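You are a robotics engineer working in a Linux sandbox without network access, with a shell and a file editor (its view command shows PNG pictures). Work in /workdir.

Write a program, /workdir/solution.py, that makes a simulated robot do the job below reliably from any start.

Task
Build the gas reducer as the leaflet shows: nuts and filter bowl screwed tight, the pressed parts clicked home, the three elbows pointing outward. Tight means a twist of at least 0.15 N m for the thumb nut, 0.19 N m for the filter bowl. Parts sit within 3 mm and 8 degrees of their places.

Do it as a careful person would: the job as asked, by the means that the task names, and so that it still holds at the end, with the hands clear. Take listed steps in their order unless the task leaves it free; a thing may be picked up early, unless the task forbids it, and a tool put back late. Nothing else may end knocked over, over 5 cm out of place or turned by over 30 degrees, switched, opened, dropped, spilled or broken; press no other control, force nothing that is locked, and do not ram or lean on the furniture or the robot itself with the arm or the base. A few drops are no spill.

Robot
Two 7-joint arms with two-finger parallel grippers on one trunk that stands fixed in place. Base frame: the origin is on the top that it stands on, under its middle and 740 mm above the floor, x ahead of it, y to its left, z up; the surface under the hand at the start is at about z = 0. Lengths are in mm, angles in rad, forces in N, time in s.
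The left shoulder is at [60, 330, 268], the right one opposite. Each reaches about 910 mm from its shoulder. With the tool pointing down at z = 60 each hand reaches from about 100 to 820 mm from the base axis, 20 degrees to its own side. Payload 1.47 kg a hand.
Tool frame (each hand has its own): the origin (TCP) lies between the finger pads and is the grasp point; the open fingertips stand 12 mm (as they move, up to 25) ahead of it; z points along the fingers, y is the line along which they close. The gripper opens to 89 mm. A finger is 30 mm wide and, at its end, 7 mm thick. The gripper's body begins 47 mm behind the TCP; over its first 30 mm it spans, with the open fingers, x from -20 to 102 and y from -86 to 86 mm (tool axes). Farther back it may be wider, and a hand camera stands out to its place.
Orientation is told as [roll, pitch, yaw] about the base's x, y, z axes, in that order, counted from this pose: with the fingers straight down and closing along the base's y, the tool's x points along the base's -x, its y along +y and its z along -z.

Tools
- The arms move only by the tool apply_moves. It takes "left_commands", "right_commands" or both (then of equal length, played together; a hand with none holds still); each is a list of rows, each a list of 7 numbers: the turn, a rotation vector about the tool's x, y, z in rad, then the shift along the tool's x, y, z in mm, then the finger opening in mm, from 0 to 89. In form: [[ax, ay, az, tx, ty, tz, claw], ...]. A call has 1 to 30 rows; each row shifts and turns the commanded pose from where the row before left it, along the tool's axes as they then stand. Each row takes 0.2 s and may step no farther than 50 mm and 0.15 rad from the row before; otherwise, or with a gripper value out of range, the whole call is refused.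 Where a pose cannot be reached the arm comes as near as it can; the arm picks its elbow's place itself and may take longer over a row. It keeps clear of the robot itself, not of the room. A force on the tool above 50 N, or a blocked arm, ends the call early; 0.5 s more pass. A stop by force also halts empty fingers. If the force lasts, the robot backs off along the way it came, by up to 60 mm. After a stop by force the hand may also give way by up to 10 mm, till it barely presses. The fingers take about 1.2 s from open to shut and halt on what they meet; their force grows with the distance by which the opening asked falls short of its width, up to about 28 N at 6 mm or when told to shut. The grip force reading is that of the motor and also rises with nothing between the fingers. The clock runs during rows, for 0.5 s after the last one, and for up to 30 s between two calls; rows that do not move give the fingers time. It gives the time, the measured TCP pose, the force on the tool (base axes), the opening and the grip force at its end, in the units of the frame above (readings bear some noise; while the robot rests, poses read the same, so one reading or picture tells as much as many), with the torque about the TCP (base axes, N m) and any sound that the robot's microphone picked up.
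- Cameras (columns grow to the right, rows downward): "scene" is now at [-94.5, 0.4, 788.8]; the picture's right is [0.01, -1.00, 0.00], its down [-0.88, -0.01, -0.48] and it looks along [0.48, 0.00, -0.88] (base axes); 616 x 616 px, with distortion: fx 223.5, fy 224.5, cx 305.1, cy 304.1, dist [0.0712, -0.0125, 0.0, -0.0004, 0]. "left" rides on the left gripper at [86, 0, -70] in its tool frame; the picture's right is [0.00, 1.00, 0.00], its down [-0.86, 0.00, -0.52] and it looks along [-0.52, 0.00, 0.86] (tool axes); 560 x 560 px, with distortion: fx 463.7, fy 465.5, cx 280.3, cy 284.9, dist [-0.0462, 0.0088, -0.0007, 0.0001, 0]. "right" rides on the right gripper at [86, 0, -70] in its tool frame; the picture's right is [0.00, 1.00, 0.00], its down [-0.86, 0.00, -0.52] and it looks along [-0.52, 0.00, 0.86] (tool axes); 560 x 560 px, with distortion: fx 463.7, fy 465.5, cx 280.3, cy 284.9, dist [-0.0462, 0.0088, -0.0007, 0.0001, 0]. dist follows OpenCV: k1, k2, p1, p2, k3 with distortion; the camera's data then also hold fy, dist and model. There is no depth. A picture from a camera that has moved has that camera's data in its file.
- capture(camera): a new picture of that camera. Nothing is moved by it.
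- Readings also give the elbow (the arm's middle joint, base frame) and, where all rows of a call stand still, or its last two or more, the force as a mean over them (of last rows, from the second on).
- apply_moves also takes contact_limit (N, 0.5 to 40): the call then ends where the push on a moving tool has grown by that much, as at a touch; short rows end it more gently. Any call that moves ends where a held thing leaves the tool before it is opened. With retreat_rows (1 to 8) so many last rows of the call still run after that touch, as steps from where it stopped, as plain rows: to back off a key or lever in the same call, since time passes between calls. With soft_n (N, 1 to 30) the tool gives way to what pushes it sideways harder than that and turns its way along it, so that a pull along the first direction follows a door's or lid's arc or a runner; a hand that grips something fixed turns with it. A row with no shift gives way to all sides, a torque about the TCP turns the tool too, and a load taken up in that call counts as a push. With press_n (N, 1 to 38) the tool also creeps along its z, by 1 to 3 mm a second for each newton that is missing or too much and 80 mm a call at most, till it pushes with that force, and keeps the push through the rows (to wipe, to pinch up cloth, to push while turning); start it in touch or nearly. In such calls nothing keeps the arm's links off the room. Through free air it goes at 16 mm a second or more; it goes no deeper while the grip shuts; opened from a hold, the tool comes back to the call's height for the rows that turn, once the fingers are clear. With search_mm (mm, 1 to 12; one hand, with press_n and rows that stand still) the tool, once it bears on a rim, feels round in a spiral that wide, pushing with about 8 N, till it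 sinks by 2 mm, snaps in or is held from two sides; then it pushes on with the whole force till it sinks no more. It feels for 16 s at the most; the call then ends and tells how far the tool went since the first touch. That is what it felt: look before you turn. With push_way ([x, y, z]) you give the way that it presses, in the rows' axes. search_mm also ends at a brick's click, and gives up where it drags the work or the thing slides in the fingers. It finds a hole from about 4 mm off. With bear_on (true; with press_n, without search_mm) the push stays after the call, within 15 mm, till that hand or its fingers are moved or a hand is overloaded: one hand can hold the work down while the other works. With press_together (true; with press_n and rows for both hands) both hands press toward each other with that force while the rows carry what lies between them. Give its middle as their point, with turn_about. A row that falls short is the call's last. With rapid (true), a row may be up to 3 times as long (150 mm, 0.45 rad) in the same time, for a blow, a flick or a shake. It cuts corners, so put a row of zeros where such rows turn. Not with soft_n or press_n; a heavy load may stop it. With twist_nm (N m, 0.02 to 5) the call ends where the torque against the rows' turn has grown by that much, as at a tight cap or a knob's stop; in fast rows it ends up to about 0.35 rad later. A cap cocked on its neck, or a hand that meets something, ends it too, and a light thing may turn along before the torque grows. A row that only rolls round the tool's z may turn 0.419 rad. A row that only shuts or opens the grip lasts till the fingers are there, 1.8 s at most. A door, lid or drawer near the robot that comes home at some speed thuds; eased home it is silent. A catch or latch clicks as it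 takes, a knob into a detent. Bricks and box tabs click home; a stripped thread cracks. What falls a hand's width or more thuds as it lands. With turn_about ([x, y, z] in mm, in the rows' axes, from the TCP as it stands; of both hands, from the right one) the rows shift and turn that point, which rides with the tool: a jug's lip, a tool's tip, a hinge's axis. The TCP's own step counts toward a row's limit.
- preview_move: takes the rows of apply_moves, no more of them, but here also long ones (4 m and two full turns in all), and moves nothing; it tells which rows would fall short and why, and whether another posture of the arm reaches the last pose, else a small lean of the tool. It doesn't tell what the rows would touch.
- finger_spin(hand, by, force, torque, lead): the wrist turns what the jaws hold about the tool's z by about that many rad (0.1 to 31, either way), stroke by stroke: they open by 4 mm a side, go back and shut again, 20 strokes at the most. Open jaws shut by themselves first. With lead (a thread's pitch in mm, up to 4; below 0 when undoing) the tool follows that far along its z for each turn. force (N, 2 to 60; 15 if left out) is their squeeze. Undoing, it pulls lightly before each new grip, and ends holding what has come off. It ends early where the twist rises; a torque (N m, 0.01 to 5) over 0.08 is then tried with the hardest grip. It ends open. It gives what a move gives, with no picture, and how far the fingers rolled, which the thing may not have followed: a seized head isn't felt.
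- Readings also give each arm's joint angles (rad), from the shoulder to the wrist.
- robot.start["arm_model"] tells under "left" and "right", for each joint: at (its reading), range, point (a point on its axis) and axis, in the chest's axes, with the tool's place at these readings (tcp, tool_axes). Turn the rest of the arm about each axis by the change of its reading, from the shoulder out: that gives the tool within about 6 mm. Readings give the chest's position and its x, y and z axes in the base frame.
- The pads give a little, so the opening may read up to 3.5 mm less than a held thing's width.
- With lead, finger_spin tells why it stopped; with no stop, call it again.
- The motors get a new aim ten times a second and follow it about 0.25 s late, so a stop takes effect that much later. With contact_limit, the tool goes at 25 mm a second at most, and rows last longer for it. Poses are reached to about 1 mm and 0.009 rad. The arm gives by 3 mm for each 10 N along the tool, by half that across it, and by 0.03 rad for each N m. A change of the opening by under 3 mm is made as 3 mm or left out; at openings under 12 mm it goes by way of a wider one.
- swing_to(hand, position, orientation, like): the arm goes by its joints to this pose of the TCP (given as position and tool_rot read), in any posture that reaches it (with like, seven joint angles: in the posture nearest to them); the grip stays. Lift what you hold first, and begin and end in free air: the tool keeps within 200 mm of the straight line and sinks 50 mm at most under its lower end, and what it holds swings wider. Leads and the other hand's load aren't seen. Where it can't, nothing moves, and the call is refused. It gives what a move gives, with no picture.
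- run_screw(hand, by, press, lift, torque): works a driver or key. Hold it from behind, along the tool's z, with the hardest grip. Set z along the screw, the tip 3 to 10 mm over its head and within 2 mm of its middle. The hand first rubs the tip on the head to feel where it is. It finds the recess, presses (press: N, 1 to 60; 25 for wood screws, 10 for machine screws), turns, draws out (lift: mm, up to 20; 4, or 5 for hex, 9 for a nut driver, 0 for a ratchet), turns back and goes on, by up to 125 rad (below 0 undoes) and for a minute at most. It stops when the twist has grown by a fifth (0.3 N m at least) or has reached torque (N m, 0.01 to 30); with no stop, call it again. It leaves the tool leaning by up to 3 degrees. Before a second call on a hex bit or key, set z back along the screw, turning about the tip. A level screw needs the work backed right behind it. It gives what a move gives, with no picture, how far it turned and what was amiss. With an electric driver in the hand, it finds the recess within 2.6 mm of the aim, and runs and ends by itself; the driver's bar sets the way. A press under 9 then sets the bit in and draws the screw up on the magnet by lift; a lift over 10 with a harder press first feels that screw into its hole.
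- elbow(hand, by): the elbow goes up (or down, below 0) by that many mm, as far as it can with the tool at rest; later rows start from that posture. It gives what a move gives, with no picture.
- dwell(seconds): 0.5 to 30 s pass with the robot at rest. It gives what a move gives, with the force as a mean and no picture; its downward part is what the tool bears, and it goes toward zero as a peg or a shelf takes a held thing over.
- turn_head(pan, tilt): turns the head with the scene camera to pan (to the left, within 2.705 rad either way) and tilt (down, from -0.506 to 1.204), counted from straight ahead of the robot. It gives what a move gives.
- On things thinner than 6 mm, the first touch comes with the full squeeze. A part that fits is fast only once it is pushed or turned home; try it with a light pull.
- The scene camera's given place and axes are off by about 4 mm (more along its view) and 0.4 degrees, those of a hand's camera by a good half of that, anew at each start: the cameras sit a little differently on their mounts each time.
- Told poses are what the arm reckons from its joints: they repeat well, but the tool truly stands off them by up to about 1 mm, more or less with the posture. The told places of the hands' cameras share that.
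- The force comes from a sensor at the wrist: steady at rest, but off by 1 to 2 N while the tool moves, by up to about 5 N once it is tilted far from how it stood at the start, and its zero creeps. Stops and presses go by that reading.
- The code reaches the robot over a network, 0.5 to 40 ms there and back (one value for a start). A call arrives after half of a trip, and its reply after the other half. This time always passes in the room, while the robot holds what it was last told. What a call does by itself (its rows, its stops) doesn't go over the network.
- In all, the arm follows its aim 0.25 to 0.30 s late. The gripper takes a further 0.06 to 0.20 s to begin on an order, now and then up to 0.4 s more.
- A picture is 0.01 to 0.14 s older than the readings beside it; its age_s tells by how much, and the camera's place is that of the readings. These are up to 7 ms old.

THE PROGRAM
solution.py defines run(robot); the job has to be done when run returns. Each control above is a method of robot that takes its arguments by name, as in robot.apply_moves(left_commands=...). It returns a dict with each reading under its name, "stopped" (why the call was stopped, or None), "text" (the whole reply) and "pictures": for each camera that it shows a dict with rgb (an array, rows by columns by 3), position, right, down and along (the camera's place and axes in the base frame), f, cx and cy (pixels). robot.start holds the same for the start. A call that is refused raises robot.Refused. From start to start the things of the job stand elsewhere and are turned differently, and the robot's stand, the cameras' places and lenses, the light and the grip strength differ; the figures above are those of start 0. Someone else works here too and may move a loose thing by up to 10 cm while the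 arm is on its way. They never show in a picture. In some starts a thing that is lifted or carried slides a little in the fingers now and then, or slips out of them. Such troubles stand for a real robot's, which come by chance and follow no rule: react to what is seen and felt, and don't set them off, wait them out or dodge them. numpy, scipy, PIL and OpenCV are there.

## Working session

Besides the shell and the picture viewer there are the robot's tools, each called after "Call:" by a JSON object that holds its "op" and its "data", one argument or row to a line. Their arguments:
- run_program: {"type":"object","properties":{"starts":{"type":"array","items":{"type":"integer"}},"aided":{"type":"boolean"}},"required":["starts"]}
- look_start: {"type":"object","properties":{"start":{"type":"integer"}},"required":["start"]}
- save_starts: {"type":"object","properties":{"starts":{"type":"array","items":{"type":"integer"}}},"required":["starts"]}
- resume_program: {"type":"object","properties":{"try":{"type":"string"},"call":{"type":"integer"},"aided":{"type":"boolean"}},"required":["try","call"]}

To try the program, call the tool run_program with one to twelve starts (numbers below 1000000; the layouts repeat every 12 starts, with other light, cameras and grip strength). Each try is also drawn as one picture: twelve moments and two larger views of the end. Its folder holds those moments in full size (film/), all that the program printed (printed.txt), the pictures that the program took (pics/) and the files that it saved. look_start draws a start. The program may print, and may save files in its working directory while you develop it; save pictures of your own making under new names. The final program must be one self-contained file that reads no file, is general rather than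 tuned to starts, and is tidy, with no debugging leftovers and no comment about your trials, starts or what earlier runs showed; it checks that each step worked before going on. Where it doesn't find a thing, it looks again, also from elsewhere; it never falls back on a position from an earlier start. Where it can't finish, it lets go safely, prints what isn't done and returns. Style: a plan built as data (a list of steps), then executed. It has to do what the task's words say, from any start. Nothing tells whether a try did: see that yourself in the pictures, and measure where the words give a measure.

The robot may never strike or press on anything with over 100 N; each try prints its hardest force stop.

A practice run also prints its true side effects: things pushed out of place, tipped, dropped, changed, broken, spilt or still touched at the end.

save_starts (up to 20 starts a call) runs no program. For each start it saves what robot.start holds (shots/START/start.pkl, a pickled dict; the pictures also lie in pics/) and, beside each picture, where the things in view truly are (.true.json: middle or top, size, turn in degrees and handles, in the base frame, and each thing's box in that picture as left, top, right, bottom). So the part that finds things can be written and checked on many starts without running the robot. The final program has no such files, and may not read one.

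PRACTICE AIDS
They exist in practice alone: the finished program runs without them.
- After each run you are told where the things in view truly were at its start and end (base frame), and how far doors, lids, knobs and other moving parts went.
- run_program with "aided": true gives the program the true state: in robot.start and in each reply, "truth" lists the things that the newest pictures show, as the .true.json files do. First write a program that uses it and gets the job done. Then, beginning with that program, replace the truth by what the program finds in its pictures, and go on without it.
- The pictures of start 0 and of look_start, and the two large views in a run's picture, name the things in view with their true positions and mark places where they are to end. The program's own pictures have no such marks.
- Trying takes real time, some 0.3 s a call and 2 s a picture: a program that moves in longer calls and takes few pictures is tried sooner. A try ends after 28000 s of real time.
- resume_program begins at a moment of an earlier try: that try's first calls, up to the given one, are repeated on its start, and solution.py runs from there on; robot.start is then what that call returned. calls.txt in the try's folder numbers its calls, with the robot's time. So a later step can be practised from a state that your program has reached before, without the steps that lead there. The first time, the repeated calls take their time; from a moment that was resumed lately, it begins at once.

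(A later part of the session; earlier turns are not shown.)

```bash
cd /workdir && cat dev/src/60_job.py
```

```text
# ---------------------------------------------------------------- handling parts

TILTS = (0.0, 0.3, -0.3, 0.45, -0.45, 0.6, -0.6, 0.8, 0.95, 1.08)
SLACKS = (9.0, 5.5, 3.2)  # by how much the fingers open to let go, as the room allows
HIGHEST_RELEASE = 5.0  # over the table, where a tilted hand can't get lower with a part that it has turned over


@dataclass
class Grasp:
    tool: Pose
    pinch: Pinch
    tilt: float
    aside: float
    cramped: bool  # close to the robot, a tilted hand holds back a little and comes and goes aslant
    opening: float = 0.0

    def above(self, by):
        return self.tool.raised(by).shifted(-1.3 * by * self.cramped * self.tool.axis * (1, 1, 0))

    @property
    def headroom(self):
        return max(45.0, TRAVEL_HEIGHT + 3 - lowest(placed(hand_balls(round(self.opening)), self.tool)))

    @property
    def lifted(self):
        return self.above(TRAVEL_HEIGHT + 3)


def grasp_at(pose, pinch, yaw, tilt, aside, cramped=False):
    """The grasp whose pads reach down past the pinch's middle with their end or, if tilted, with a corner."""
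    middle = pose(pinch.middle)
    depth = min(pinch.depth * (1 if abs(pose.axis[2]) > 0.9 else 1.2), middle[2] - 1.6)
    from_side = min(15.0, depth * (0.85 if cramped else 0.5) / max(abs(np.sin(tilt)), 1e-6))
    from_end = (depth - from_side * abs(np.sin(tilt))) / np.cos(tilt)
    R = attitude(yaw, tilt)
    on_pad = vec((from_side - 15) * np.sign(tilt) + aside, 0, tip_reach(pinch.width) - from_end)
    return Grasp(Pose(middle - R @ on_pad, R), pinch, tilt, aside, cramped)


def grasps(pinches, pose, tilts, cramped=False):
    for pinch in pinches:
        if pinch.way is None and abs(pose.axis[2]) > 0.95:
            ways = yaws(24)
        else:
            way = unit(pose.R @ pinch.way if pinch.way else np.cross(pose.axis, EZ))
            ways = yaws(2) + heading(way) - np.pi / 2 if abs(way[2]) < 0.45 else ()
        for yaw, tilt, aside in itertools.product(ways, tilts, {pinch.aside, -pinch.aside}):
            if not (tilt and aside):
                yield grasp_at(pose, pinch, yaw, tilt, aside, cramped and abs(tilt) < 0.7)


def squared(held, pinch):
    """The part's pose in the hand once the pads have closed on it."""
    way = held.R @ pinch.way if pinch.way else EY - held.axis * held.axis[1]
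    middle = held(pinch.middle)
    return held.turned(rotvec(swing(way, EY * np.sign(way[1]))), middle).shifted(-EY * middle[1])


def seen_in_hand(kind, pose, view):
    """A held part's pose, corrected a little, or a lot where the picture shows that it has slid or rolled."""
    middle, pivot = pose(kind.shape.middle), view.tool.R[:, 1]
    sight = unit(middle - view.pose.p)
    own = unit(pose.axis - pivot * (pose.axis @ pivot)) if kind.folds else view.tool.axis
    axes = np.c_[np.cross(pivot, own), pivot, own]
    firm = fit(kind.shape, pose, [view], (1, 1, 1, 0.004, 0.015, 0.008 * bool(kind.folds)), (5, 3, 2), axes=axes)
    guesses = [pose]
    if firm.score < 0.6:
        turns = [0 * own, 0.2 * pivot, -0.2 * pivot] + [own * angle for angle in (-0.2, -0.1, 0.1, 0.2) if kind.folds]
        guesses = [pose.turned(by, middle).raised(-drop) for by in turns for drop in (0, 3, 7)]
    slid = best_fit(fit(kind.shape, guess, [view], (2, 1, 2, 0.02, 0.07, 0.07 * bool(kind.folds)), (10, 6, 4, 3, 2),
                        axes=axes) for guess in guesses)
    change = rotvec(slid.pose.R @ firm.pose.R.T)
    moved = norm(np.cross(slid.pose(kind.shape.middle) - firm.pose(kind.shape.middle), sight))
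    moved += norm(change) * kind.shape.radius
    for f in firm, slid: dbg('hold', (f.pose(kind.shape.middle) - middle) @ view.tool.R, rotvec(f.pose.R @ pose.R.T) @ axes * 57.3, round(f.score, 2))
    if moved > 1 and slid.score > firm.score + max(0.1, 0.7 * norm(change)):
        dbg('slid')
        return slid.pose
    return firm.pose.shifted(sight * (sight @ (middle - firm.pose(kind.shape.middle))))


def room_to_open(tool, width, slack, things):
    """The gap round a hand that lets go here; the palm is to keep farther off than the fingers."""
    balls = placed(np.r_[hand_balls(round(width)), hand_balls(round(width + slack))], tool)
    fingers, palm = balls[balls[:, 3] < 8], balls[balls[:, 3] > 8]
    return min(clearance(fingers, things, 5), lowest(fingers) + 1, clearance(palm, things, 10) - 5, lowest(palm) - 5)


def shortfall(tool, width):
    """By how much a hand has to stay above this pose to keep off the table."""
    balls = placed(hand_balls(round(width)), tool)
    return max(0.0, 0.5 - lowest(balls), 8 - lowest(balls[balls[:, 3] > 8]))


def eased(shape, goal, tool, width):
    """The change to both poses that keeps the hand off the table, and its price: the part may lean a little, to
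    settle when it is let go, and stay higher by what is still lacking."""
    upward = unit(np.cross(tool.axis, -EZ))
    for lean in (0, 0.15, 0.3):
        change = shape.resting(turn(upward * lean) @ goal.R, goal(shape.middle)) @ goal.inv if lean else Pose()
        lift = shortfall(change @ tool, width)
        if lift < 1.5:
            break
    return change.raised(lift), 5 * lean + lift if lift < HIGHEST_RELEASE else np.inf


@dataclass
class Move:
    arm: Arm
    grasp: Grasp
    goal: Pose  # of the part
    rise: float  # from how far above the goal it comes straight down
    price: float
    effort: float
    path: list = None


@dataclass
class Sweep:
    """Tool poses that an empty hand is to go through, coming down on the first."""
    tools: list
    opening: float
    price: float = 0.0
    bearing: bool = False  # whether it presses down as it goes


@lru_cache(maxsize=None)
def fingertips():
    """Sweeps along x that begin with a fingertip at the origin and nothing lower, and the hand's balls for each."""
    sweeps = []
    for yaw, tilt, lean, opening, side, x in itertools.product(yaws(12), (0, 0.5, -0.5, 0.9), (0, 0.2, -0.2, 0.5, -0.5),
                                                               (0, 40, 80), (-1, 1), (0, -11.8, 11.8)):
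        R = attitude(yaw, tilt) @ turn(EX * lean)
        tool = Pose(-R @ vec(x, side * (opening / 2 + 3.3), tip_reach(opening) - 3.2), R)
        if lowest(placed(hand_balls(opening), tool)) > -4:
            aslant = 4 * abs(tilt) + 6 * abs(lean) + 2 * abs(np.sin(2 * yaw))
            off_front = (abs(x * np.sin(yaw)) + x * np.cos(yaw)) / 8 - 2 * side * np.sin(yaw)
            sweeps.append(Sweep([tool], opening, aslant + off_front))
    sweeps.sort(key=lambda sweep: sweep.price)
    return sweeps, np.array([placed(hand_balls(sweep.opening), *sweep.tools) for sweep in sweeps])


def roomy(hands, picks, frame, tree, gap):
    """Those picked rows of balls that, set in the frame, keep the gap from the tree's points."""
    for radius in np.unique(hands[0, :, 3]):
        centres = frame(hands[picks][:, hands[0, :, 3] == radius, :3])
        picks = picks[np.isinf(tree.query(centres, distance_upper_bound=radius + gap)[0]).all(1)]
    return picks


class Hands(Bench):
    """Picking parts up, carrying them and putting them down."""

    def options(self, part, goals, rise, tilts, things):
        """Moves of the part to one of the (price, pose) goals with room and reach at both ends, the handiest first."""
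        kind, ends, options = part.kind, {}, []
        cramped = clearance(placed(kind.shape.balls, part.pose), self.trunk, 40) < 40
        pinches = kind.pinches + kind.makeshifts * (kind in self.upset)
        for grasp in grasps(pinches, part.pose, tilts, cramped):
            width = grasp.pinch.width
            for grasp.opening in (width + 14, width + 8):
                balls = placed(hand_balls(round(grasp.opening)), *map(grasp.above, (0, 12, 30, 60)))
                room = clearance(balls, things, 7)
                if room > 4:
                    break
            if room < 1.5 or lowest(balls[balls[:, 3] > 8]) < 6 or clearance(balls, [part.thing], 1) < 0.5:
                continue
            in_part = squared(grasp.tool.inv @ part.pose, grasp.pinch).inv
            first_price = 4 / room + (grasp.opening < width + 10) * 0.5
            first_price += pinches.index(grasp.pinch) + 5 * (grasp.pinch not in kind.pinches)
            starts = [(arm, self.effort(arm, grasp.tool), self.staleness(arm, grasp.tool) + 0.6 * (arm not in self.busy))
                      for arm in self.arms]
            for price, goal in goals:
                tool = goal @ in_part
                lean = angle_between(tool.axis, -EZ)
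                if lean > 1.0:
                    continue
                key = (*tool.p.round(), *tool.R[:, 1:].ravel().round(2), width)
                if key not in ends:
                    change, extra = eased(kind.shape, goal, tool, width)
                    room = room_to_open(change @ tool, width, SLACKS[-1], things) if extra < np.inf else 0
                    ends[key] = change, extra, room, [self.effort(arm, tool) for arm in self.arms]
                change, extra, room, efforts = ends[key]
                if room > 0.3:
                    price += 8 / (room + 0.5) + 4 * (grasp.tilt ** 2 + 1.5 * lean ** 2) + 1.5 * (lean > 0.1) + extra
                    price += first_price + norm(rotvec(tool.R @ grasp.tool.R.T)) / 5
                    goal, tool = change @ goal, change @ tool
                    options += [(Move(arm, grasp, goal, rise, price + bother + a + b, a + b), tool, key)
                                for (arm, a, bother), b in zip(starts, efforts)]
        known = {}
        for move, tool, key in sorted(options, key=lambda option: option[0].price):
            grasp, chain = move.grasp, move.arm.chain
            for name, poses in ((id(grasp), (grasp.tool, grasp.lifted)), (key, (tool, tool.raised(rise)))):
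                if (chain, name) not in known:
                    known[chain, name] = all(chain.reaches(pose, things) for pose in poses)
                if not known[chain, name]:
                    break
            else:
                yield move, tool

    def choose(self, part, goals, rise, tilts=TILTS, easy=False):
        """The handiest move whose whole path is open; with easy, only one that strains no arm."""
        things, failed = self.things(without=part), []
        for move, tool in self.options(part, goals, rise, tilts, things):
            arm, grasp = move.arm, move.grasp
            if len(failed) > 30:
                break
            alike = sum(other is arm and norm(rotvec(R.T @ grasp.tool.R)) < 0.28 for other, R in failed)
            if alike >= 3 or easy and move.effort > 5:
                continue
            failed.append((arm, grasp.tool.R))
            loaded = np.r_[hand_balls(round(grasp.pinch.width)), placed(part.kind.shape.balls, tool.inv @ move.goal)]
            there = next(arm.routes(grasp.above(grasp.headroom), self.things(), (grasp.tool, grasp.lifted)), None)
            back = there and next(arm.routes(tool.raised(rise), things, [tool], (grasp.lifted, there[2]), loaded), None)
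            if back and not (easy and max(Chain.sprawl(there[2]), Chain.sprawl(back[2])) > 0.8):
                self.use(arm)
                if arm.permits(there[0], [grasp.tool]) and arm.permits(there[0], [grasp.lifted], *back[:2]):
                    move.path = there[0]
                    dbg('move', arm.side, 'yaw', round(grasp.tool.yaw, 2), 'tilt', grasp.tilt, 'open', grasp.opening, 'to', move.goal.p.round(), 'yaw', round(tool.yaw, 2), 'tries', len(failed), 'price', round(move.price, 1), 'effort', round(move.effort, 1), 'sprawl', round(Chain.sprawl(there[2]), 2), round(Chain.sprawl(back[2]), 2))
                    return move
        dbg('no move', len(failed))
        return None

    def still_there(self, part, pose, view, reaches):
        """The part's pose as this picture has it, provided that nobody has moved it."""
        seen = refit(part.kind, pose, [view], reaches, self.things(without=part))
        worth, shown = self.scan(view).worth(part.kind.shape, seen.pose)
        dbg('there', seen.pose.p - pose.p, round(seen.score, 2), round(worth / max(shown, 1), 2))
        on_body = pose(part.kind.shape.corners)[:, 2].min() > 25
        if seen.score < (0.3 if worth > 0.25 * shown or on_body else 0.55) or norm(seen.pose.p - pose.p) > 5:
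            raise Trouble(f"the {part.kind.name} is no longer where it was")
        return seen.pose

    def pick(self, part, move):
        """Takes the part and lifts it. If it turns out to lie the other way up, it is left, and False returned."""
        arm, grasp, kind, others = move.arm, move.grasp, part.kind, self.things(without=part)
        self.tried.append((arm, grasp.tool))
        arm.claw = grasp.opening
        arm.travel(move.path, rest=3)
        above = arm.look()
        rocking = 0.003 if abs(part.pose.axis[2]) > 0.999 else 0.08
        pose = self.still_there(part, part.pose, above, (12, 8, 5, 3, 2))
        pose = refit(kind, pose, [above, part.view], (5, 3, 2), others, rocking).pose
        pose = refit(kind, pose, [above], (3, 2), others).pose
        alike = [other.tool for other in grasps([grasp.pinch], pose, [grasp.tilt], grasp.cramped)
                 if other.aside == grasp.aside]
        tool = grasp.tool = min(alike, key=lambda other: norm(other.R - grasp.tool.R), default=grasp.tool)
        arm.line(grasp.above(grasp.headroom - 10))
        if arm.line(tool, rest=3, contact_limit=6)["stopped"] and arm.pose.p[2] > tool.p[2] + 1.5:
            raise Trouble(f"the fingers met something over the {kind.name}")
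        between = arm.look()
        freedom = vec(3, 3, 0.5 + 10 * rocking, rocking, rocking, 0.05 if kind.folds or rocking > 0.01 else 0)
        if (kind.lies or kind in self.upset) and not kind.reversible:
            over = other_way_up(kind, pose, [part.view, above, between], freedom + (0, 0, 0.5, 0, 0, 0), others)
            if over:
                part.pose = over
                arm.line(grasp.above(grasp.headroom), rest=2)
                return False
        self.still_there(part, pose, between, (8, 5, 3, 2))
        pose = fit(kind.shape, pose, [above, between], freedom, (5, 3, 2, 2), others).pose
        dbg('between', pose(kind.shape.middle), 'up', pose.R[2], 'off', arm.pose.p - tool.p)
        held = squared(arm.pose.inv @ pose, grasp.pinch)
        arm.grip(grasp.pinch.width - grasp.pinch.squeeze)
        dbg('width', round(arm.width - grasp.pinch.width, 1))
        if not -3.2 < arm.width - grasp.pinch.width < 4.8:
            arm.grip(grasp.opening)
            raise Trouble(f"the fingers did not close on the {kind.name} as they should")
        self.loose.remove(part)
        arm.load = Part(kind, held)
        self.carry(arm, straight(arm.aim, grasp.lifted, step=20), rest=0)
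        return True

    def carry(self, arm, path, rest=3):
        name, width = arm.load.kind.name, arm.width
        try:
            arm.travel(path, rest)
        except Trouble:
            if arm.load:
                raise
        if not arm.load or arm.width < width - 4:
            arm.load = None
            raise Trouble(f"the {name} slipped out of the fingers")

    def bring(self, arm, goal, rise):
        """Carries the held part to rise above the goal and sees how it sits in the fingers there."""
        tool = goal @ arm.load.pose.inv
        path = arm.route(tool.raised(rise), self.things(), [tool])
        if not path:
            self.park(arm)
            self.use(arm)
            path = arm.load and arm.route(tool.raised(rise), self.things(), [tool])
        if not path:
            raise Trouble("the part could not be brought to its place")
        self.carry(arm, path)
        view = arm.look()
        arm.load.pose = arm.pose.inv @ seen_in_hand(arm.load.kind, arm.pose @ arm.load.pose, view)
        return view

    def let_go(self, arm):
        """Opens the fingers and lifts them off; returns where the part was left."""
        part, things = Part(arm.load.kind, arm.pose @ arm.load.pose), self.things()
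        slack = next((s for s in SLACKS if room_to_open(arm.pose, arm.width, s, things) > 2), SLACKS[-1])
        arm.grip(arm.width + slack)
        arm.load = None
        rows = arm.rows([arm.aim.raised(up) for up in (5, 12, 24, 38, 52)]) + arm.still(1)
        arm.claw = min(89.0, arm.claw + 20)
        arm.send(rows + arm.still(3))
        return part

    def free_spots(self, part):
        """Places on the table with room round them, the roomiest in both arms' reach first."""
        things, spots = self.things(without=part), []
        for x, y in itertools.product(range(165, 481, 35), range(-450, 451, 35)):
            spot = vec(x, y + self.body.p[1], 0)
            room = clearance(np.array([(*spot[:2], 8, 0)]), things, 130)
            reach = [norm(spot - arm.chain.foot) for arm in self.arms]
            if room > part.kind.shape.radius + 22 and cv2.pointPolygonTest(self.outline, tuple(spot[:2]), True) > 90:
                spots.append((min(abs(r - 450) for r in reach) / 3 + max(0, max(reach) - 680) / 3 - room, spot))
        chosen = []
        for _, spot in sorted(spots, key=first):
            if all(norm(spot - other) > 90 for other in chosen):
                chosen.append(spot)
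        return chosen[:6]

    def set_down(self, arm, goal):
        self.bring(arm, goal, TRAVEL_HEIGHT + 3)
        tool = goal @ arm.load.pose.inv
        arm.line(Pose((*tool.p[:2], arm.aim.p[2]), tool.R))
        if arm.line(tool.raised(4), contact_limit=5)["stopped"]:
            raise Trouble("something is in the way on the table")
        arm.feel(tool.raised(-5))
        if arm.load:
            part = self.let_go(arm)
            self.loose.append(Part(part.kind, part.pose, {part.kind: 1.0}))

    def put_aside(self, arm):
        """Lays what the hand holds on the table, the way up that comes easiest."""
        load, things, options = arm.load, self.things(), []
        for rank, spot in enumerate(self.free_spots(load)):
            for rest, spin, yaw in itertools.product(load.kind.rests, yaws(load.kind.folds or 24), yaws(8)):
                goal = load.kind.shape.resting(turn(EZ * yaw) @ rest @ turn(EZ * spin), spot)
                tool = goal @ load.pose.inv
                lean = angle_between(tool.axis, -EZ)
                if lean < 1.2 and abs(tool.R[2, 1]) < 0.3 and (not spin or abs(rest[2, 2]) < 0.99):
                    change, extra = eased(load.kind.shape, goal, tool, arm.width)
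                    price = self.effort(arm, tool) + lean + rank / 2 + 2 * (not load.kind.usual(rest))
                    options.append((price + min(extra, 20) / 3 + 3 * abs(tool.R[2, 1]), change @ goal, change @ tool))
        for _, goal, tool in sorted(options, key=first)[:60]:
            if (room_to_open(tool, arm.width, SLACKS[-1], things) > 0 and arm.chain.reaches(tool, things)
                    and arm.route(tool.raised(TRAVEL_HEIGHT + 3), things, [tool], tries=2)):
                return self.set_down(arm, goal)
        raise Trouble(f"there is no place to put the {load.kind.name} down")

    def layings(self, part, rests, aims):
        """Priced poses on free spots with the part on one of these rests, from which it can go on to aims(pose)."""
        kind, things, goals = part.kind, self.things(without=part), []
        for (rank, spot), rest in itertools.product(enumerate(self.free_spots(part)), rests):
            plain = abs(rest[2, 2]) > 0.95 and not kind.folds
            for yaw in yaws(1 if plain else 8):
                goal = kind.shape.resting(turn(EZ * yaw) @ rest, spot)
                onward = aims and next(self.options(Part(kind, goal), *aims(goal), things), None)
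                if (onward or not aims) and norm(spot - part.middle) + 60 * norm(goal.axis - part.pose.axis) > 50:
                    price = rank / 3 + (onward[0].price + onward[0].effort if onward else 0)
                    goals.append([(price, goal.turned(EZ * spin, spot)) for spin in yaws(12 if plain else 1)])
        return sum(sorted(goals, key=lambda alike: alike[0][0])[:16 if aims else 48], [])

    def detour(self, part, aims):
        """A move after which the part can go to its aims(pose); else one that raises it, or lets it be raised."""
        kind, now = part.kind, part.kind.rest_like(part.pose.R)
        better = [rest for rest in kind.rests
                  if rest[2, 2] > now[2, 2] + 0.2 and (kind.usual(rest) or abs(rest[2, 2]) < 0.1)][:3]

        def raised(pose):
            turns = [turn(EZ * yaw) @ rest for rest in better for yaw in yaws(8)]
            return [(0, kind.shape.resting(R, pose.p)) for R in turns], TRAVEL_HEIGHT + 3, TILTS

        for rests, onward in (([now] + better, aims), (better, None), ([now], raised)):
            goals = self.layings(part, rests, onward)
            move = goals and self.choose(part, goals, TRAVEL_HEIGHT + 3)
            if move:
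                return move
        return None

    def stand_over(self, sweeps, without, frame=Pose()):
        """Brings a hand over the start of the handiest of the sweeps; returns that arm and that sweep."""
        things, options = self.things(without), []
        for sweep in sweeps:
            tools = [frame @ tool for tool in sweep.tools]
            balls = hand_balls(round(sweep.opening))
            hover = tools[0].raised(max(45.0, TRAVEL_HEIGHT + 3 - lowest(placed(balls, tools[0]))))
            swept = placed(balls, *tools, tools[0].raised(8), tools[0].raised(20), hover)
            room = min(clearance(swept, things, 6), lowest(swept))
            for arm in self.arms if room > 0.8 else ():
                price = sweep.price + self.effort(arm, tools[0]) + self.effort(arm, tools[-1]) + self.staleness(arm, hover)
                price += 4 / room + (arm not in self.busy) + abs(wrap(hover.yaw - arm.pose.yaw)) / 3
                options.append((price, arm, sweep, hover, tools))
        in_reach = (option for option in sorted(options, key=first) if option[1].chain.reaches(option[4][0], things))
        for _, arm, sweep, hover, tools in itertools.islice(in_reach, 24):
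            if self.go(arm, hover, tools):
                return arm, sweep
        raise Trouble(f"the {without.kind.name} cannot be reached from above")

    def nudges(self, part):
        """Sweeps of a fingertip that move a part into the open, from behind it or bearing on its top."""
        skin, foot = part.pose(part.kind.shape.tree.data), part.pose(part.kind.shape.weight_centre) * (1, 1, 0)
        low, top, lengths = skin[:, 2].min(), skin[:, 2].max(), np.arange(0, 49, 4)
        points = np.vstack([pose(shape.tree.data) for shape, pose in self.things(without=part)])
        walls = cKDTree(points[(points[:, 2] > low + 4) & (points[:, 2] < top + 50), :2])
        around, itself, (sweeps, hands) = cKDTree(points), cKDTree(skin), fingertips()
        core, ways = 0.7 * (skin[::7] - foot)[:, None, :2], []
        for angle in yaws(24):
            track = (foot + np.outer(lengths, toward(angle)))[:, :2]
            blocked = np.maximum.accumulate((walls.query(track + core)[0] < 1).mean(0))
            ways.append((walls.query(track[blocked <= blocked[0]])[0].clip(0, 60), angle))
        for gaps, angle in sorted(ways, key=lambda way: way[0].sum())[-8:]:
            frame = flat_pose(*foot, angle)
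            local = frame.inv(skin)
            starts = [(12, local[local[:, 2] > top - 1].mean(0) + 4 * EZ, True)]
            starts += [(abs(off) / 2 + (z - low) / 4, vec(local[local[:, 2] > z - 3, 0].min() - 6, off, z), False)
                       for off in (0, -4, 4) for z in (low + 6, top - 1)]
            for price, start, bearing in starts:
                frames = [frame @ Pose(start + EX * length) for length in lengths]
                picks = roomy(hands, np.arange(len(hands)), frames[0].raised(2 * bearing), itself, 1.5)
                for count, gap in enumerate(gaps, 1):
                    picks = roomy(hands, picks, frames[count - 1], around, 0.8)[:80]
                    for sweep in (sweeps[i] for i in picks[:20] if count in (4, 6, 9, 13)):
                        crosswise = 5 * bearing * abs(sweep.tools[0].R[0, 1])
                        yield Sweep([there @ sweep.tools[0] for there in frames[:count]], sweep.opening,
                                    price + sweep.price + crosswise - count - 4 * np.sqrt([gap, gaps[-1]]).sum(), bearing)

    def nudge_clear(self, part):
        """Moves a part away from what it lies against."""
        arm, sweep = self.stand_over(self.nudges(part), part)
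        seen = self.still_there(part, part.pose, arm.look(), (12, 8, 5, 3, 2))
        start = sweep.tools[0].shifted(seen(part.kind.shape.middle) - part.middle)
        shift = sweep.tools[-1].p - sweep.tools[0].p
        dbg('nudge', arm.side, sweep.opening, sweep.bearing, start.p, round(start.yaw, 2), start.axis, shift)
        arm.grip(sweep.opening)
        stopped = arm.line(start.raised(5 * sweep.bearing), step=2.5, rest=2, contact_limit=4)["stopped"]
        if not sweep.bearing and not stopped:
            arm.line(start.shifted(shift), step=2, rest=2, contact_limit=6)
            arm.line(arm.aim.shifted(unit(shift) * -3))
        elif sweep.bearing and arm.feel(start.raised(-4)):
            rows = arm.rows(straight(arm.aim, arm.aim.shifted(shift), 2))
            arm.send(arm.still(4) + rows + arm.still(2), press_n=4, push_way=(-arm.pose.R[2]).tolist())
            arm.relax()
        part.pose = part.pose.shifted((arm.pose.p - start.p) * (1, 1, 0))
        arm.rise(TRAVEL_HEIGHT, rest=2)
```

```bash
cd /workdir && cat dev/src/50_bench.py; cat dev/dry.py
```

```text
# ---------------------------------------------------------------- looking round

class Bench:
    """Both arms, and what their cameras have found on the table."""

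    def __init__(self, robot):
        self.robot = robot
        self.arms = [Arm(robot, side) for side in ("left", "right")]
        self.busy = list(self.arms)
        self.trunk = [(HEAD_POLE, Pose())] + [(FOOT_ZONE, Pose(arm.chain.foot)) for arm in self.arms]
        self.outline = None
        self.fixtures = {}
        self.loose = []
        self.built = {}  # step: the pose of its part on the body
        self.tried = []  # the (arm, tool pose) pairs already used for the step in work
        self.upset = set()  # the kinds of which a part may have fallen or been knocked over

    @property
    def body(self):
        return self.fixtures[BODY]

    def assembly(self, without=None):
        return [(step.kind.shape, self.body @ pose) for step, pose in self.built.items() if step is not without]

    def things(self, without=None):
        return [*self.trunk, *self.fixtures.items(), *self.assembly(without),
                *(part.thing for part in self.loose if part is not without)]

    def withdraw(self, arm):
        """Lifts the hand, and what it holds, till there is room round it."""
        outline, things = arm.outline(), self.things()
        for rise in range(0, 121, 10):
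            balls = placed(outline, arm.aim.raised(rise))
            if lowest(balls) > TRAVEL_HEIGHT - 3 and clearance(balls, things) > 8:
                break
        if rise:
            arm.rise(rise, rest=2)

    def park(self, arm):
        self.withdraw(arm)
        for radius, bearing, height in ((430, 0.75, 330), (380, 0.6, 300), (480, 1.0, 280)):
            path = arm.route(arm.chain.from_polar((radius, bearing * arm.sign, height, 0, 0, np.pi)), self.things())
            if path:
                arm.travel(path, rest=0)
                arm.tidy_elbow()
                self.busy = [other for other in self.busy if other is not arm]
                return
            outward = unit((arm.aim.p - arm.chain.foot) * (1, 1, 0)) * np.clip(450 - arm.chain.polar(arm.aim)[0], -60, 60)
            path = arm.way_back(self.things()) or straight(arm.aim, arm.aim.raised(50).shifted(outward))
            arm.send(arm.rows(path) + arm.still(2), contact_limit=8)
            if arm.pose.p[2] > 200:
                arm.tidy_elbow()
        raise Trouble(f"the {arm.side} arm finds no way to its side")

    def use(self, arm):
        for other in self.busy:
            if other is not arm:
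                self.park(other)
        self.busy = [arm]

    def go(self, arm, goal, then=()):
        self.use(arm)
        path = arm.route(goal, self.things(), then, tries=2)
        if path:
            self.tried.append((arm, goal))
            arm.travel(path)
        return bool(path)

    def staleness(self, arm, pose):
        """A price for doing once more what has been tried already."""
        return sum(6 * np.exp(-(norm(pose.p - old.p) / 50) ** 2 - (norm(pose.R - old.R) / 1.3) ** 2)
                   for other, old in self.tried if other is arm)

    def effort(self, arm, pose):
        """A rough price for bringing this arm to the pose."""
        radius = norm((pose((0, 0, -190)) - arm.chain.foot)[:2])
        roll = arm.chain.polar(pose)[5] - np.pi
        return (max(0, 290 - radius, radius - 540) / 100) ** 2 + (roll / 2.4) ** 4 + sum(arm.chain.crowding([pose])) / 15

    def watch(self, point, distance, tilts=(0.0, 0.3, -0.3), along=None, arms=None, without=None):
        """A picture of the point from the handiest viewpoint, if possible looking along the given heading."""
        things = self.things(without)
        options = []
        for arm, yaw, (rank, tilt) in itertools.product(arms or self.arms, yaws(16), enumerate(tilts)):
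            goal = viewpoint(point, distance, yaw, tilt)
            price = self.effort(arm, goal) + self.staleness(arm, goal) + rank
            price += (arm not in self.busy) * 0.8 + abs(wrap(yaw - arm.pose.yaw)) / 6
            if along:
                price += 3 * min(abs(wrap(yaw - wanted)) for wanted in along)
            options.append((price, arm, goal))
        for _, arm, goal in sorted(options, key=first):
            balls = placed(hand_balls(89), goal)
            if lowest(balls) < TRAVEL_HEIGHT or clearance(balls, things) < 12 or not arm.chain.reaches(goal, things):
                continue
            if any(shape.hides(pose.inv(goal(LENS_PLACE)), pose.inv([point]))[0] for shape, pose in things):
                continue
            arm.claw = 89.0
            if self.go(arm, goal):
                return arm.look()
        return None

    def links(self, view):
        return [link for arm in self.arms for link in arm.links(with_hand=arm.mount is not view.mount)]

    def find_fixtures(self):
        """Finds the table, the body, the leaflet and the parts plate with the head's camera."""
        for arm in self.busy:
            self.park(arm)
        for pan in (None, 0.0, 0.5, -0.5):
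            if pan is not None:
                self.robot.turn_head(pan=pan, tilt=1.0)
            view = View(self.robot.capture(camera="scene")["pictures"]["scene"], Mount())
            self.outline, self.fixtures = table_outline(view), {}
            for shape, rows in ((BODY, (220, 420)), (LEAFLET, (480, 660)), (BLOCK, (220, 420))):
                if self.outline is not None:
                    scan = Scan(view, self.outline, self.things() + self.links(view))
                    found = scan.locate(shape, [vec(x, y, shape.half[2]) for x in rows for y in range(-500, 501, 200)])
                    dbg('fixture', found.pose.p, round(found.pose.yaw, 2), round(found.score, 2))
                    if found.score > 0.45:
                        self.fixtures[shape] = found.pose
            if len(self.fixtures) == 3:
                return
        if BODY not in self.fixtures or LEAFLET not in self.fixtures:
            raise Trouble("the reducer's body and its leaflet are not both in sight")

    def calibrate(self, arm):
        """Learns how the hand's camera sits, and where the body is, from pictures of it; returns these."""
        ahead = heading(self.body.p - arm.chain.foot) + np.pi
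        views = [self.watch(self.body((0, 0, RIM_TOP)), distance, tilts, [ahead + roll], [arm])
                 for distance, roll, tilts in ((200, 1.6, (0, 0.2)), (300, 0, (LENS_TILT, 0.3, 0)),
                                               (200, -1.6, (-0.2, 0, 0.2)))]
        views = sorted(filter(None, views), key=lambda view: view.pose.p[2])
        if len(views) < 2:
            raise Trouble(f"the {arm.side} camera cannot be brought over the body")
        turns = [turn(EZ * yaw) @ self.body.R for yaw in np.linspace(-0.1, 0.1, 9)]
        scan = Scan(views[-1], self.outline, self.trunk)
        pose = max(scan.placings(BODY, turns, self.body(BODY.middle), 40), key=first)[1]
        pose = fit(BODY, pose, views[-1:], (10, 10, 0, 0, 0, 0.05), (10, 6, 3)).pose
        for reaches in ((12, 8, 5, 3, 2, 2), (24, 18, 12, 8, 5, 3, 2, 2)):
            arm.mount.error = Pose()
            found = fit(BODY, pose, views, (5, 5, 0.4, 0, 0, 0.03), reaches, mount=arm.mount)
            dbg('calibrate', arm.side, found.pose.p, round(found.score, 2), arm.mount.error.p)
            if found.score > 0.55:
                shift = (found.pose.p - self.body.p) * (1, 1, 0)
                self.fixtures = {shape: pose.shifted(shift) for shape, pose in self.fixtures.items()}
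                self.fixtures[BODY] = found.pose
                return views
        raise Trouble(f"the body does not show clearly to the {arm.side} camera")

    def scan(self, view):
        if BLOCK in self.fixtures and view.sees(self.fixtures[BLOCK](BLOCK.corners)).mean() > 0.6:
            found = fit(BLOCK, self.fixtures[BLOCK], [view], (5, 5, 0, 0, 0, 0.03), (12, 6, 3))
            if found.score > 0.5:
                self.fixtures[BLOCK] = found.pose
        screens = [(HEAD_POLE, Pose()), *self.links(view), (LEAFLET, self.fixtures[LEAFLET])]
        stands = [(shape, pose) for shape, pose in self.fixtures.items() if shape is not LEAFLET]
        return Scan(view, self.outline, screens, stands + self.assembly())

    def take_in(self, view):
        """Brings the list of loose parts up to date with a picture, and returns the parts wholly shown in it."""
        scan = self.scan(view)
        fresh = [part for part in scan.parts(list(filter(self.needed, KINDS)))
                 if not self.behind_leaflet(part.middle[None])[0]]
        whole = [part for part in fresh if part.whole]
        self.loose = whole + [part for part in self.loose if not any(map(part.overlaps, whole))
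                              and not scan.shows(part.pose(part.kind.shape.balls[:, :3])).all()]
        self.loose += [part for part in fresh if not any(map(part.overlaps, self.loose))]
        dbg('seen', *(f'{p.kind.name}{p.middle[:2].round()}{p.pose.axis[2]:.0f}{"" if p.whole else "?"}' for p in fresh))
        return [part for part in fresh if part in self.loose]

    def behind_leaflet(self, points):
        x, y, _ = self.fixtures[LEAFLET].inv(points).T
        return (x > -5) & (np.abs(y) < 225)

    def survey(self, near, reach, enough, looks=18):
        """Looks the table over from above, from near a point outward, until enough() or all of it is seen."""
        corner, a, _, b = self.outline
        u, v = (np.linspace(0.03, 0.97, int(norm(side - corner) / 20)) for side in (a, b))
        cells = (corner + u[:, None, None] * (a - corner) + v[:, None] * (b - corner)).reshape(-1, 2)
        cells = np.c_[cells, np.full(len(cells), 15.0)]
        ranges = np.array([np.linalg.norm(cells - pose.p, axis=1) for _, pose in self.trunk])
        cells = cells[(ranges.min(0) > 95) & (ranges[1:].min(0) < 760) & (cells[:, 0] > 0) & ~self.behind_leaflet(cells)
                      & (np.linalg.norm(cells - self.body.p, axis=1) > 90)]
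        nearness, unseen = 1 / (1 + (np.linalg.norm(cells - near, axis=1) / reach) ** 4), np.ones(len(cells))
        close = np.linalg.norm(cells[::3, None, :2] - cells[:, :2], axis=2) < 190
        for _ in range(looks):
            if enough() or (close @ unseen).max() < 8:
                return
            weights = nearness * unseen ** 2
            handy = 1 + 2.0 * (cells[::3, 1] * self.busy[0].sign > -60 if self.busy else 0)
            around = close[np.argmax(close @ weights * handy)]
            target = cells[np.linalg.norm(cells - np.average(cells[around], 0, weights[around]), axis=1).argmin()]
            view = self.watch(target, 400, (LENS_TILT, 0.3, 0.0))
            unseen[around] *= 0.4
            if view:
                self.take_in(view)
                unseen[self.scan(view).shows(cells, margin=22)] = 0

    def inspect(self, part):
        """Looks at a part closely; returns the picture and what shows in it."""
        lengthwise = [heading(part.pose.axis), heading(-part.pose.axis)] if abs(part.pose.axis[2]) < 0.5 else None
        for distance in (205, 270):
            view = self.watch(part.middle, distance, along=None if part.kind.folds else lengthwise, without=part)
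            if view:
                self.loose = [other for other in self.loose if other is not part]
                return view, self.take_in(view)
        return None, []

    def hunt(self, kind, point, reach, least):
        """A part of this kind that lies in any way round the point, if one fits with at least this score."""
        views = (self.watch(point + 45 * EZ, 200, (0.2, 0, 0.4), [yaw]) for yaw in yaws(4))
        scans = [self.scan(view) for view in views if view]
        if len(scans) < 2:
            return None
        views, fixtures, fits = [scan.view for scan in scans], scans[0].fixtures, []
        cells = perches(kind.shape, fixtures, point, reach)
        for other in self.loose:
            in_question = norm(other.middle - point) < 20
            if other.kind is kind and in_question:
                fits.append(refit(kind, other.pose, views, (8, 5, 3, 2), fixtures, rocking=0.03))
            elif other.whole and not in_question and not floor_under(other.middle, fixtures):
                cells = cells[np.linalg.norm(cells - other.middle, axis=1) > other.kind.shape.radius]
        found = best_fit([*fits, find_fallen(kind, scans, cells)])
        if found.score < least:
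            return None
        part = Part(kind, settled(kind, found, views, fixtures), whole=False)
        part.view = max(scans, key=lambda scan: scan.worth(*part.thing, scan.marks)).view
        self.loose = [part] + [other for other in self.loose if not part.overlaps(other)]
        return part

    def hunt_on(self, kind, stands, least):
        """The same on top of and beside the body or the parts plate."""
        parts = (self.hunt(kind, self.fixtures[stand](2 * stand.half * EZ), stand.radius + 10, least) for stand in stands)
        return next(filter(None, parts), None)

    def needed(self, kind):
        return sum(step.kind is kind and step not in self.built for step in PLAN)

    def at_hand(self, kind):
        return sum(part.kind is kind and part.whole and not floor_under(part.middle, self.fixtures.items())
                   for part in self.loose)

    def lacking(self, kind):
        return self.at_hand(kind) < self.needed(kind)

    def find(self, kind, near):
        """A part of this kind on the table, freshly seen from close by. One that has fallen may look like another."""
        tried, upset = [], kind in self.upset

        def suspects():
            parts = [part for part in self.loose
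                     if (part.odds.get(kind, 0) > 0.6 or upset and self.at_hand(part.kind) > self.needed(part.kind))
                     and sum(norm(part.middle - spot) < 15 for spot in tried) < 1 + (part.kind is kind)]
            return sorted(parts, key=lambda part: (-part.odds.get(kind, 0), not part.whole, norm(part.middle - near)))

        for _ in range(8):
            self.survey(near, 130, suspects)
            if not suspects():
                break
            suspect = suspects()[0]
            near = suspect.middle
            tried.append(near)
            view, parts = self.inspect(suspect)
            close = [part for part in parts if norm(part.middle - near) < 25]
            found = next((part for part in close if part.kind is kind), None)
            if found:
                found.view = view
            if upset and close:
                found = self.hunt(kind, (found or close[0]).middle, 20, 0.5 if found else 0.62) or found
            if found:
                return found
        return None

    def seek(self, kind, near):
        """A loose part of this kind. One that was lost near the point comes first, as it may lie in the way."""
        stands, close = [stand for stand in (BODY, BLOCK) if stand in self.fixtures], []
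        if kind in self.upset:
            self.loose = [part for part in self.loose if part.odds]
            self.survey(near, 130, lambda: not self.lacking(kind), looks=2)
            close = [stand for stand in stands if self.lacking(kind)
                     and (np.abs(self.fixtures[stand].inv(near)) < stand.half + 130).all()]
        part = self.hunt_on(kind, close, 0.58) or self.find(kind, near) or self.hunt_on(kind, stands, 0.42)
        if not part:
            raise Trouble(f"no {kind.name} is to be seen")
        return part


"""Dry run of the planner: no pictures, no physics."""
exec(open('/workdir/dev/tools.py').read())
VERB='-v' in sys.argv
def dbg(*a):
    if VERB or a[0] in('move','no move'): LOG.append(' '.join(map(str,a)))
LOG=[]
def send(self,rows,**o):
    poses=[];aim=self.aim
    for r in rows: aim=aim@Pose(r[3:6],turn(r[:3]));poses.append(aim)
    for p in poses:
        q=self.chain.solve(self.q,p)
        if q is not None: self.q=q
    self.pose=self.aim=aim;self.width=self.claw
    return dict(stopped=None,text='')
Arm.send=send;Arm.permits=lambda s,*l:True;Arm.look=lambda s:'view'
def tidy(s):
    if s.drift>=.8: s.q=s.chain.upright(s.pose)
Arm.tidy_elbow=tidy
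def seen_in_hand(k,p,v): return p
class Dry(Job):
    def seek(s,kind,near):
        p=min((p for p in s.loose if p.kind is kind),key=lambda p:norm(p.middle-near),default=None)
        if not p: raise Trouble('missing')
        if not any(s.watch(p.middle,d,without=p) for d in(205,270)): raise Trouble('cannot watch')
        return p
    def pick(s,part,move):
        a,g=move.arm,move.grasp;s.tried.append((a,g.tool));a.claw=g.opening;a.travel(move.path);a.line(g.tool);a.grip(g.pinch.width)
        a.load=Part(part.kind,squared(g.tool.inv@part.pose,g.pinch));s.loose.remove(part);a.line(g.lifted);return True
    def sight_body(s,*a): pass
    def examine(s,*a): pass
    def still_there(s,p,pose,*a): LOG.append('DRAG');return pose
    def insert(s,step,m): s.bring(m.arm,m.goal,m.rise);m.arm.line(m.goal@m.arm.load.pose.inv)
    def set_in(s,step):
        Job.set_in(s,step);s.built[step].p[2]=step.seat+step.proud
    def attend(s,step,sw):
        a,w=Job.attend(s,step,sw);LOG.append(f'attend {a.side} open {w.opening:.0f} price {w.price:.1f} room {clearance(placed(hand_balls(round(w.opening)),*[s.body@t for t in w.tools]),s.things(step)):.1f}');return a,w
    def press(s,step):
        try: Job.press(s,step)
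        except Trouble as t:
            if 'click' not in str(t): raise
        s.built[step].p[2]=step.seat
    def screw(s,step):
        try: Job.screw(s,step)
        except AttributeError: s.built[step].p[2]=step.seat;s.busy[0].rise(50)
def dryjob(n,start):
    j=jobof(n,start);j.__class__=Dry
    for a in j.arms: j.park(a)
    return j
def dry(j,tag):
    for step in PLAN:
        LOG.clear();t=time.time();ok=j.carry_out(step)
        moves=[l for l in LOG if l.startswith('move')]
        if not ok or VERB or len(moves)>1 or 'DRAG' in LOG or time.time()-t>15 or sum('attend' in l for l in LOG)>2:
            print(tag,step.kind.name,'OK' if ok else 'FAILED',f'{time.time()-t:.0f}s',' | '.join(l.split(' tries')[0] for l in LOG),flush=True)
        if not ok: j.built[step]=step.at(step.seat)
def why(self, goal, things, then=(), start=None, outline=None):
    pose, q = start or (self.aim, self.q); out=[]
    outline = self.outline() if outline is None else outline
    ends, things = placed(outline, pose, goal), [*things, self.chain.neighbour]
    room, height = clearance(ends, things, 16) - 1.5, min(lowest(ends) - 2, TRAVEL_HEIGHT)
    onward, crowding = through([goal, *then]), self.chain.crowding([pose, goal]) + 4
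    for path in self.chain.arcs(pose, goal, 0):
        swept = placed(outline, *through([pose] + path, step=14)); track = self.chain.follow(q, path + onward)
        out.append('C' if (self.chain.crowding(path) > crowding).any() else 'L' if lowest(swept) < height else 'R' if clearance(swept, things, room + 0.1) < room else ('J' if self.chain.follow(q,path) else 'j') if not track else 'K' if not self.chain.keeps_clear(track[::-2], things) else '+')
    return ''.join(out)+f' room {room:.0f} q{q.round(1)} {self.chain.polar(pose).round(1)}->{self.chain.polar(goal).round(1)}'
def trace():
    orig=Arm.routes
    def routes(s,*a,**k):
        got=False
        for r in orig(s,*a,**k): got=True; yield r
        if not got: print('   ',s.side,why(s,*a,**k))
    Arm.routes=routes
if sys.argv[0].endswith('dry.py'):
    for a in sys.argv[1:]:
        if ':' in a: n,s=map(int,a.split(':'));dry(dryjob(n,s),a)
```

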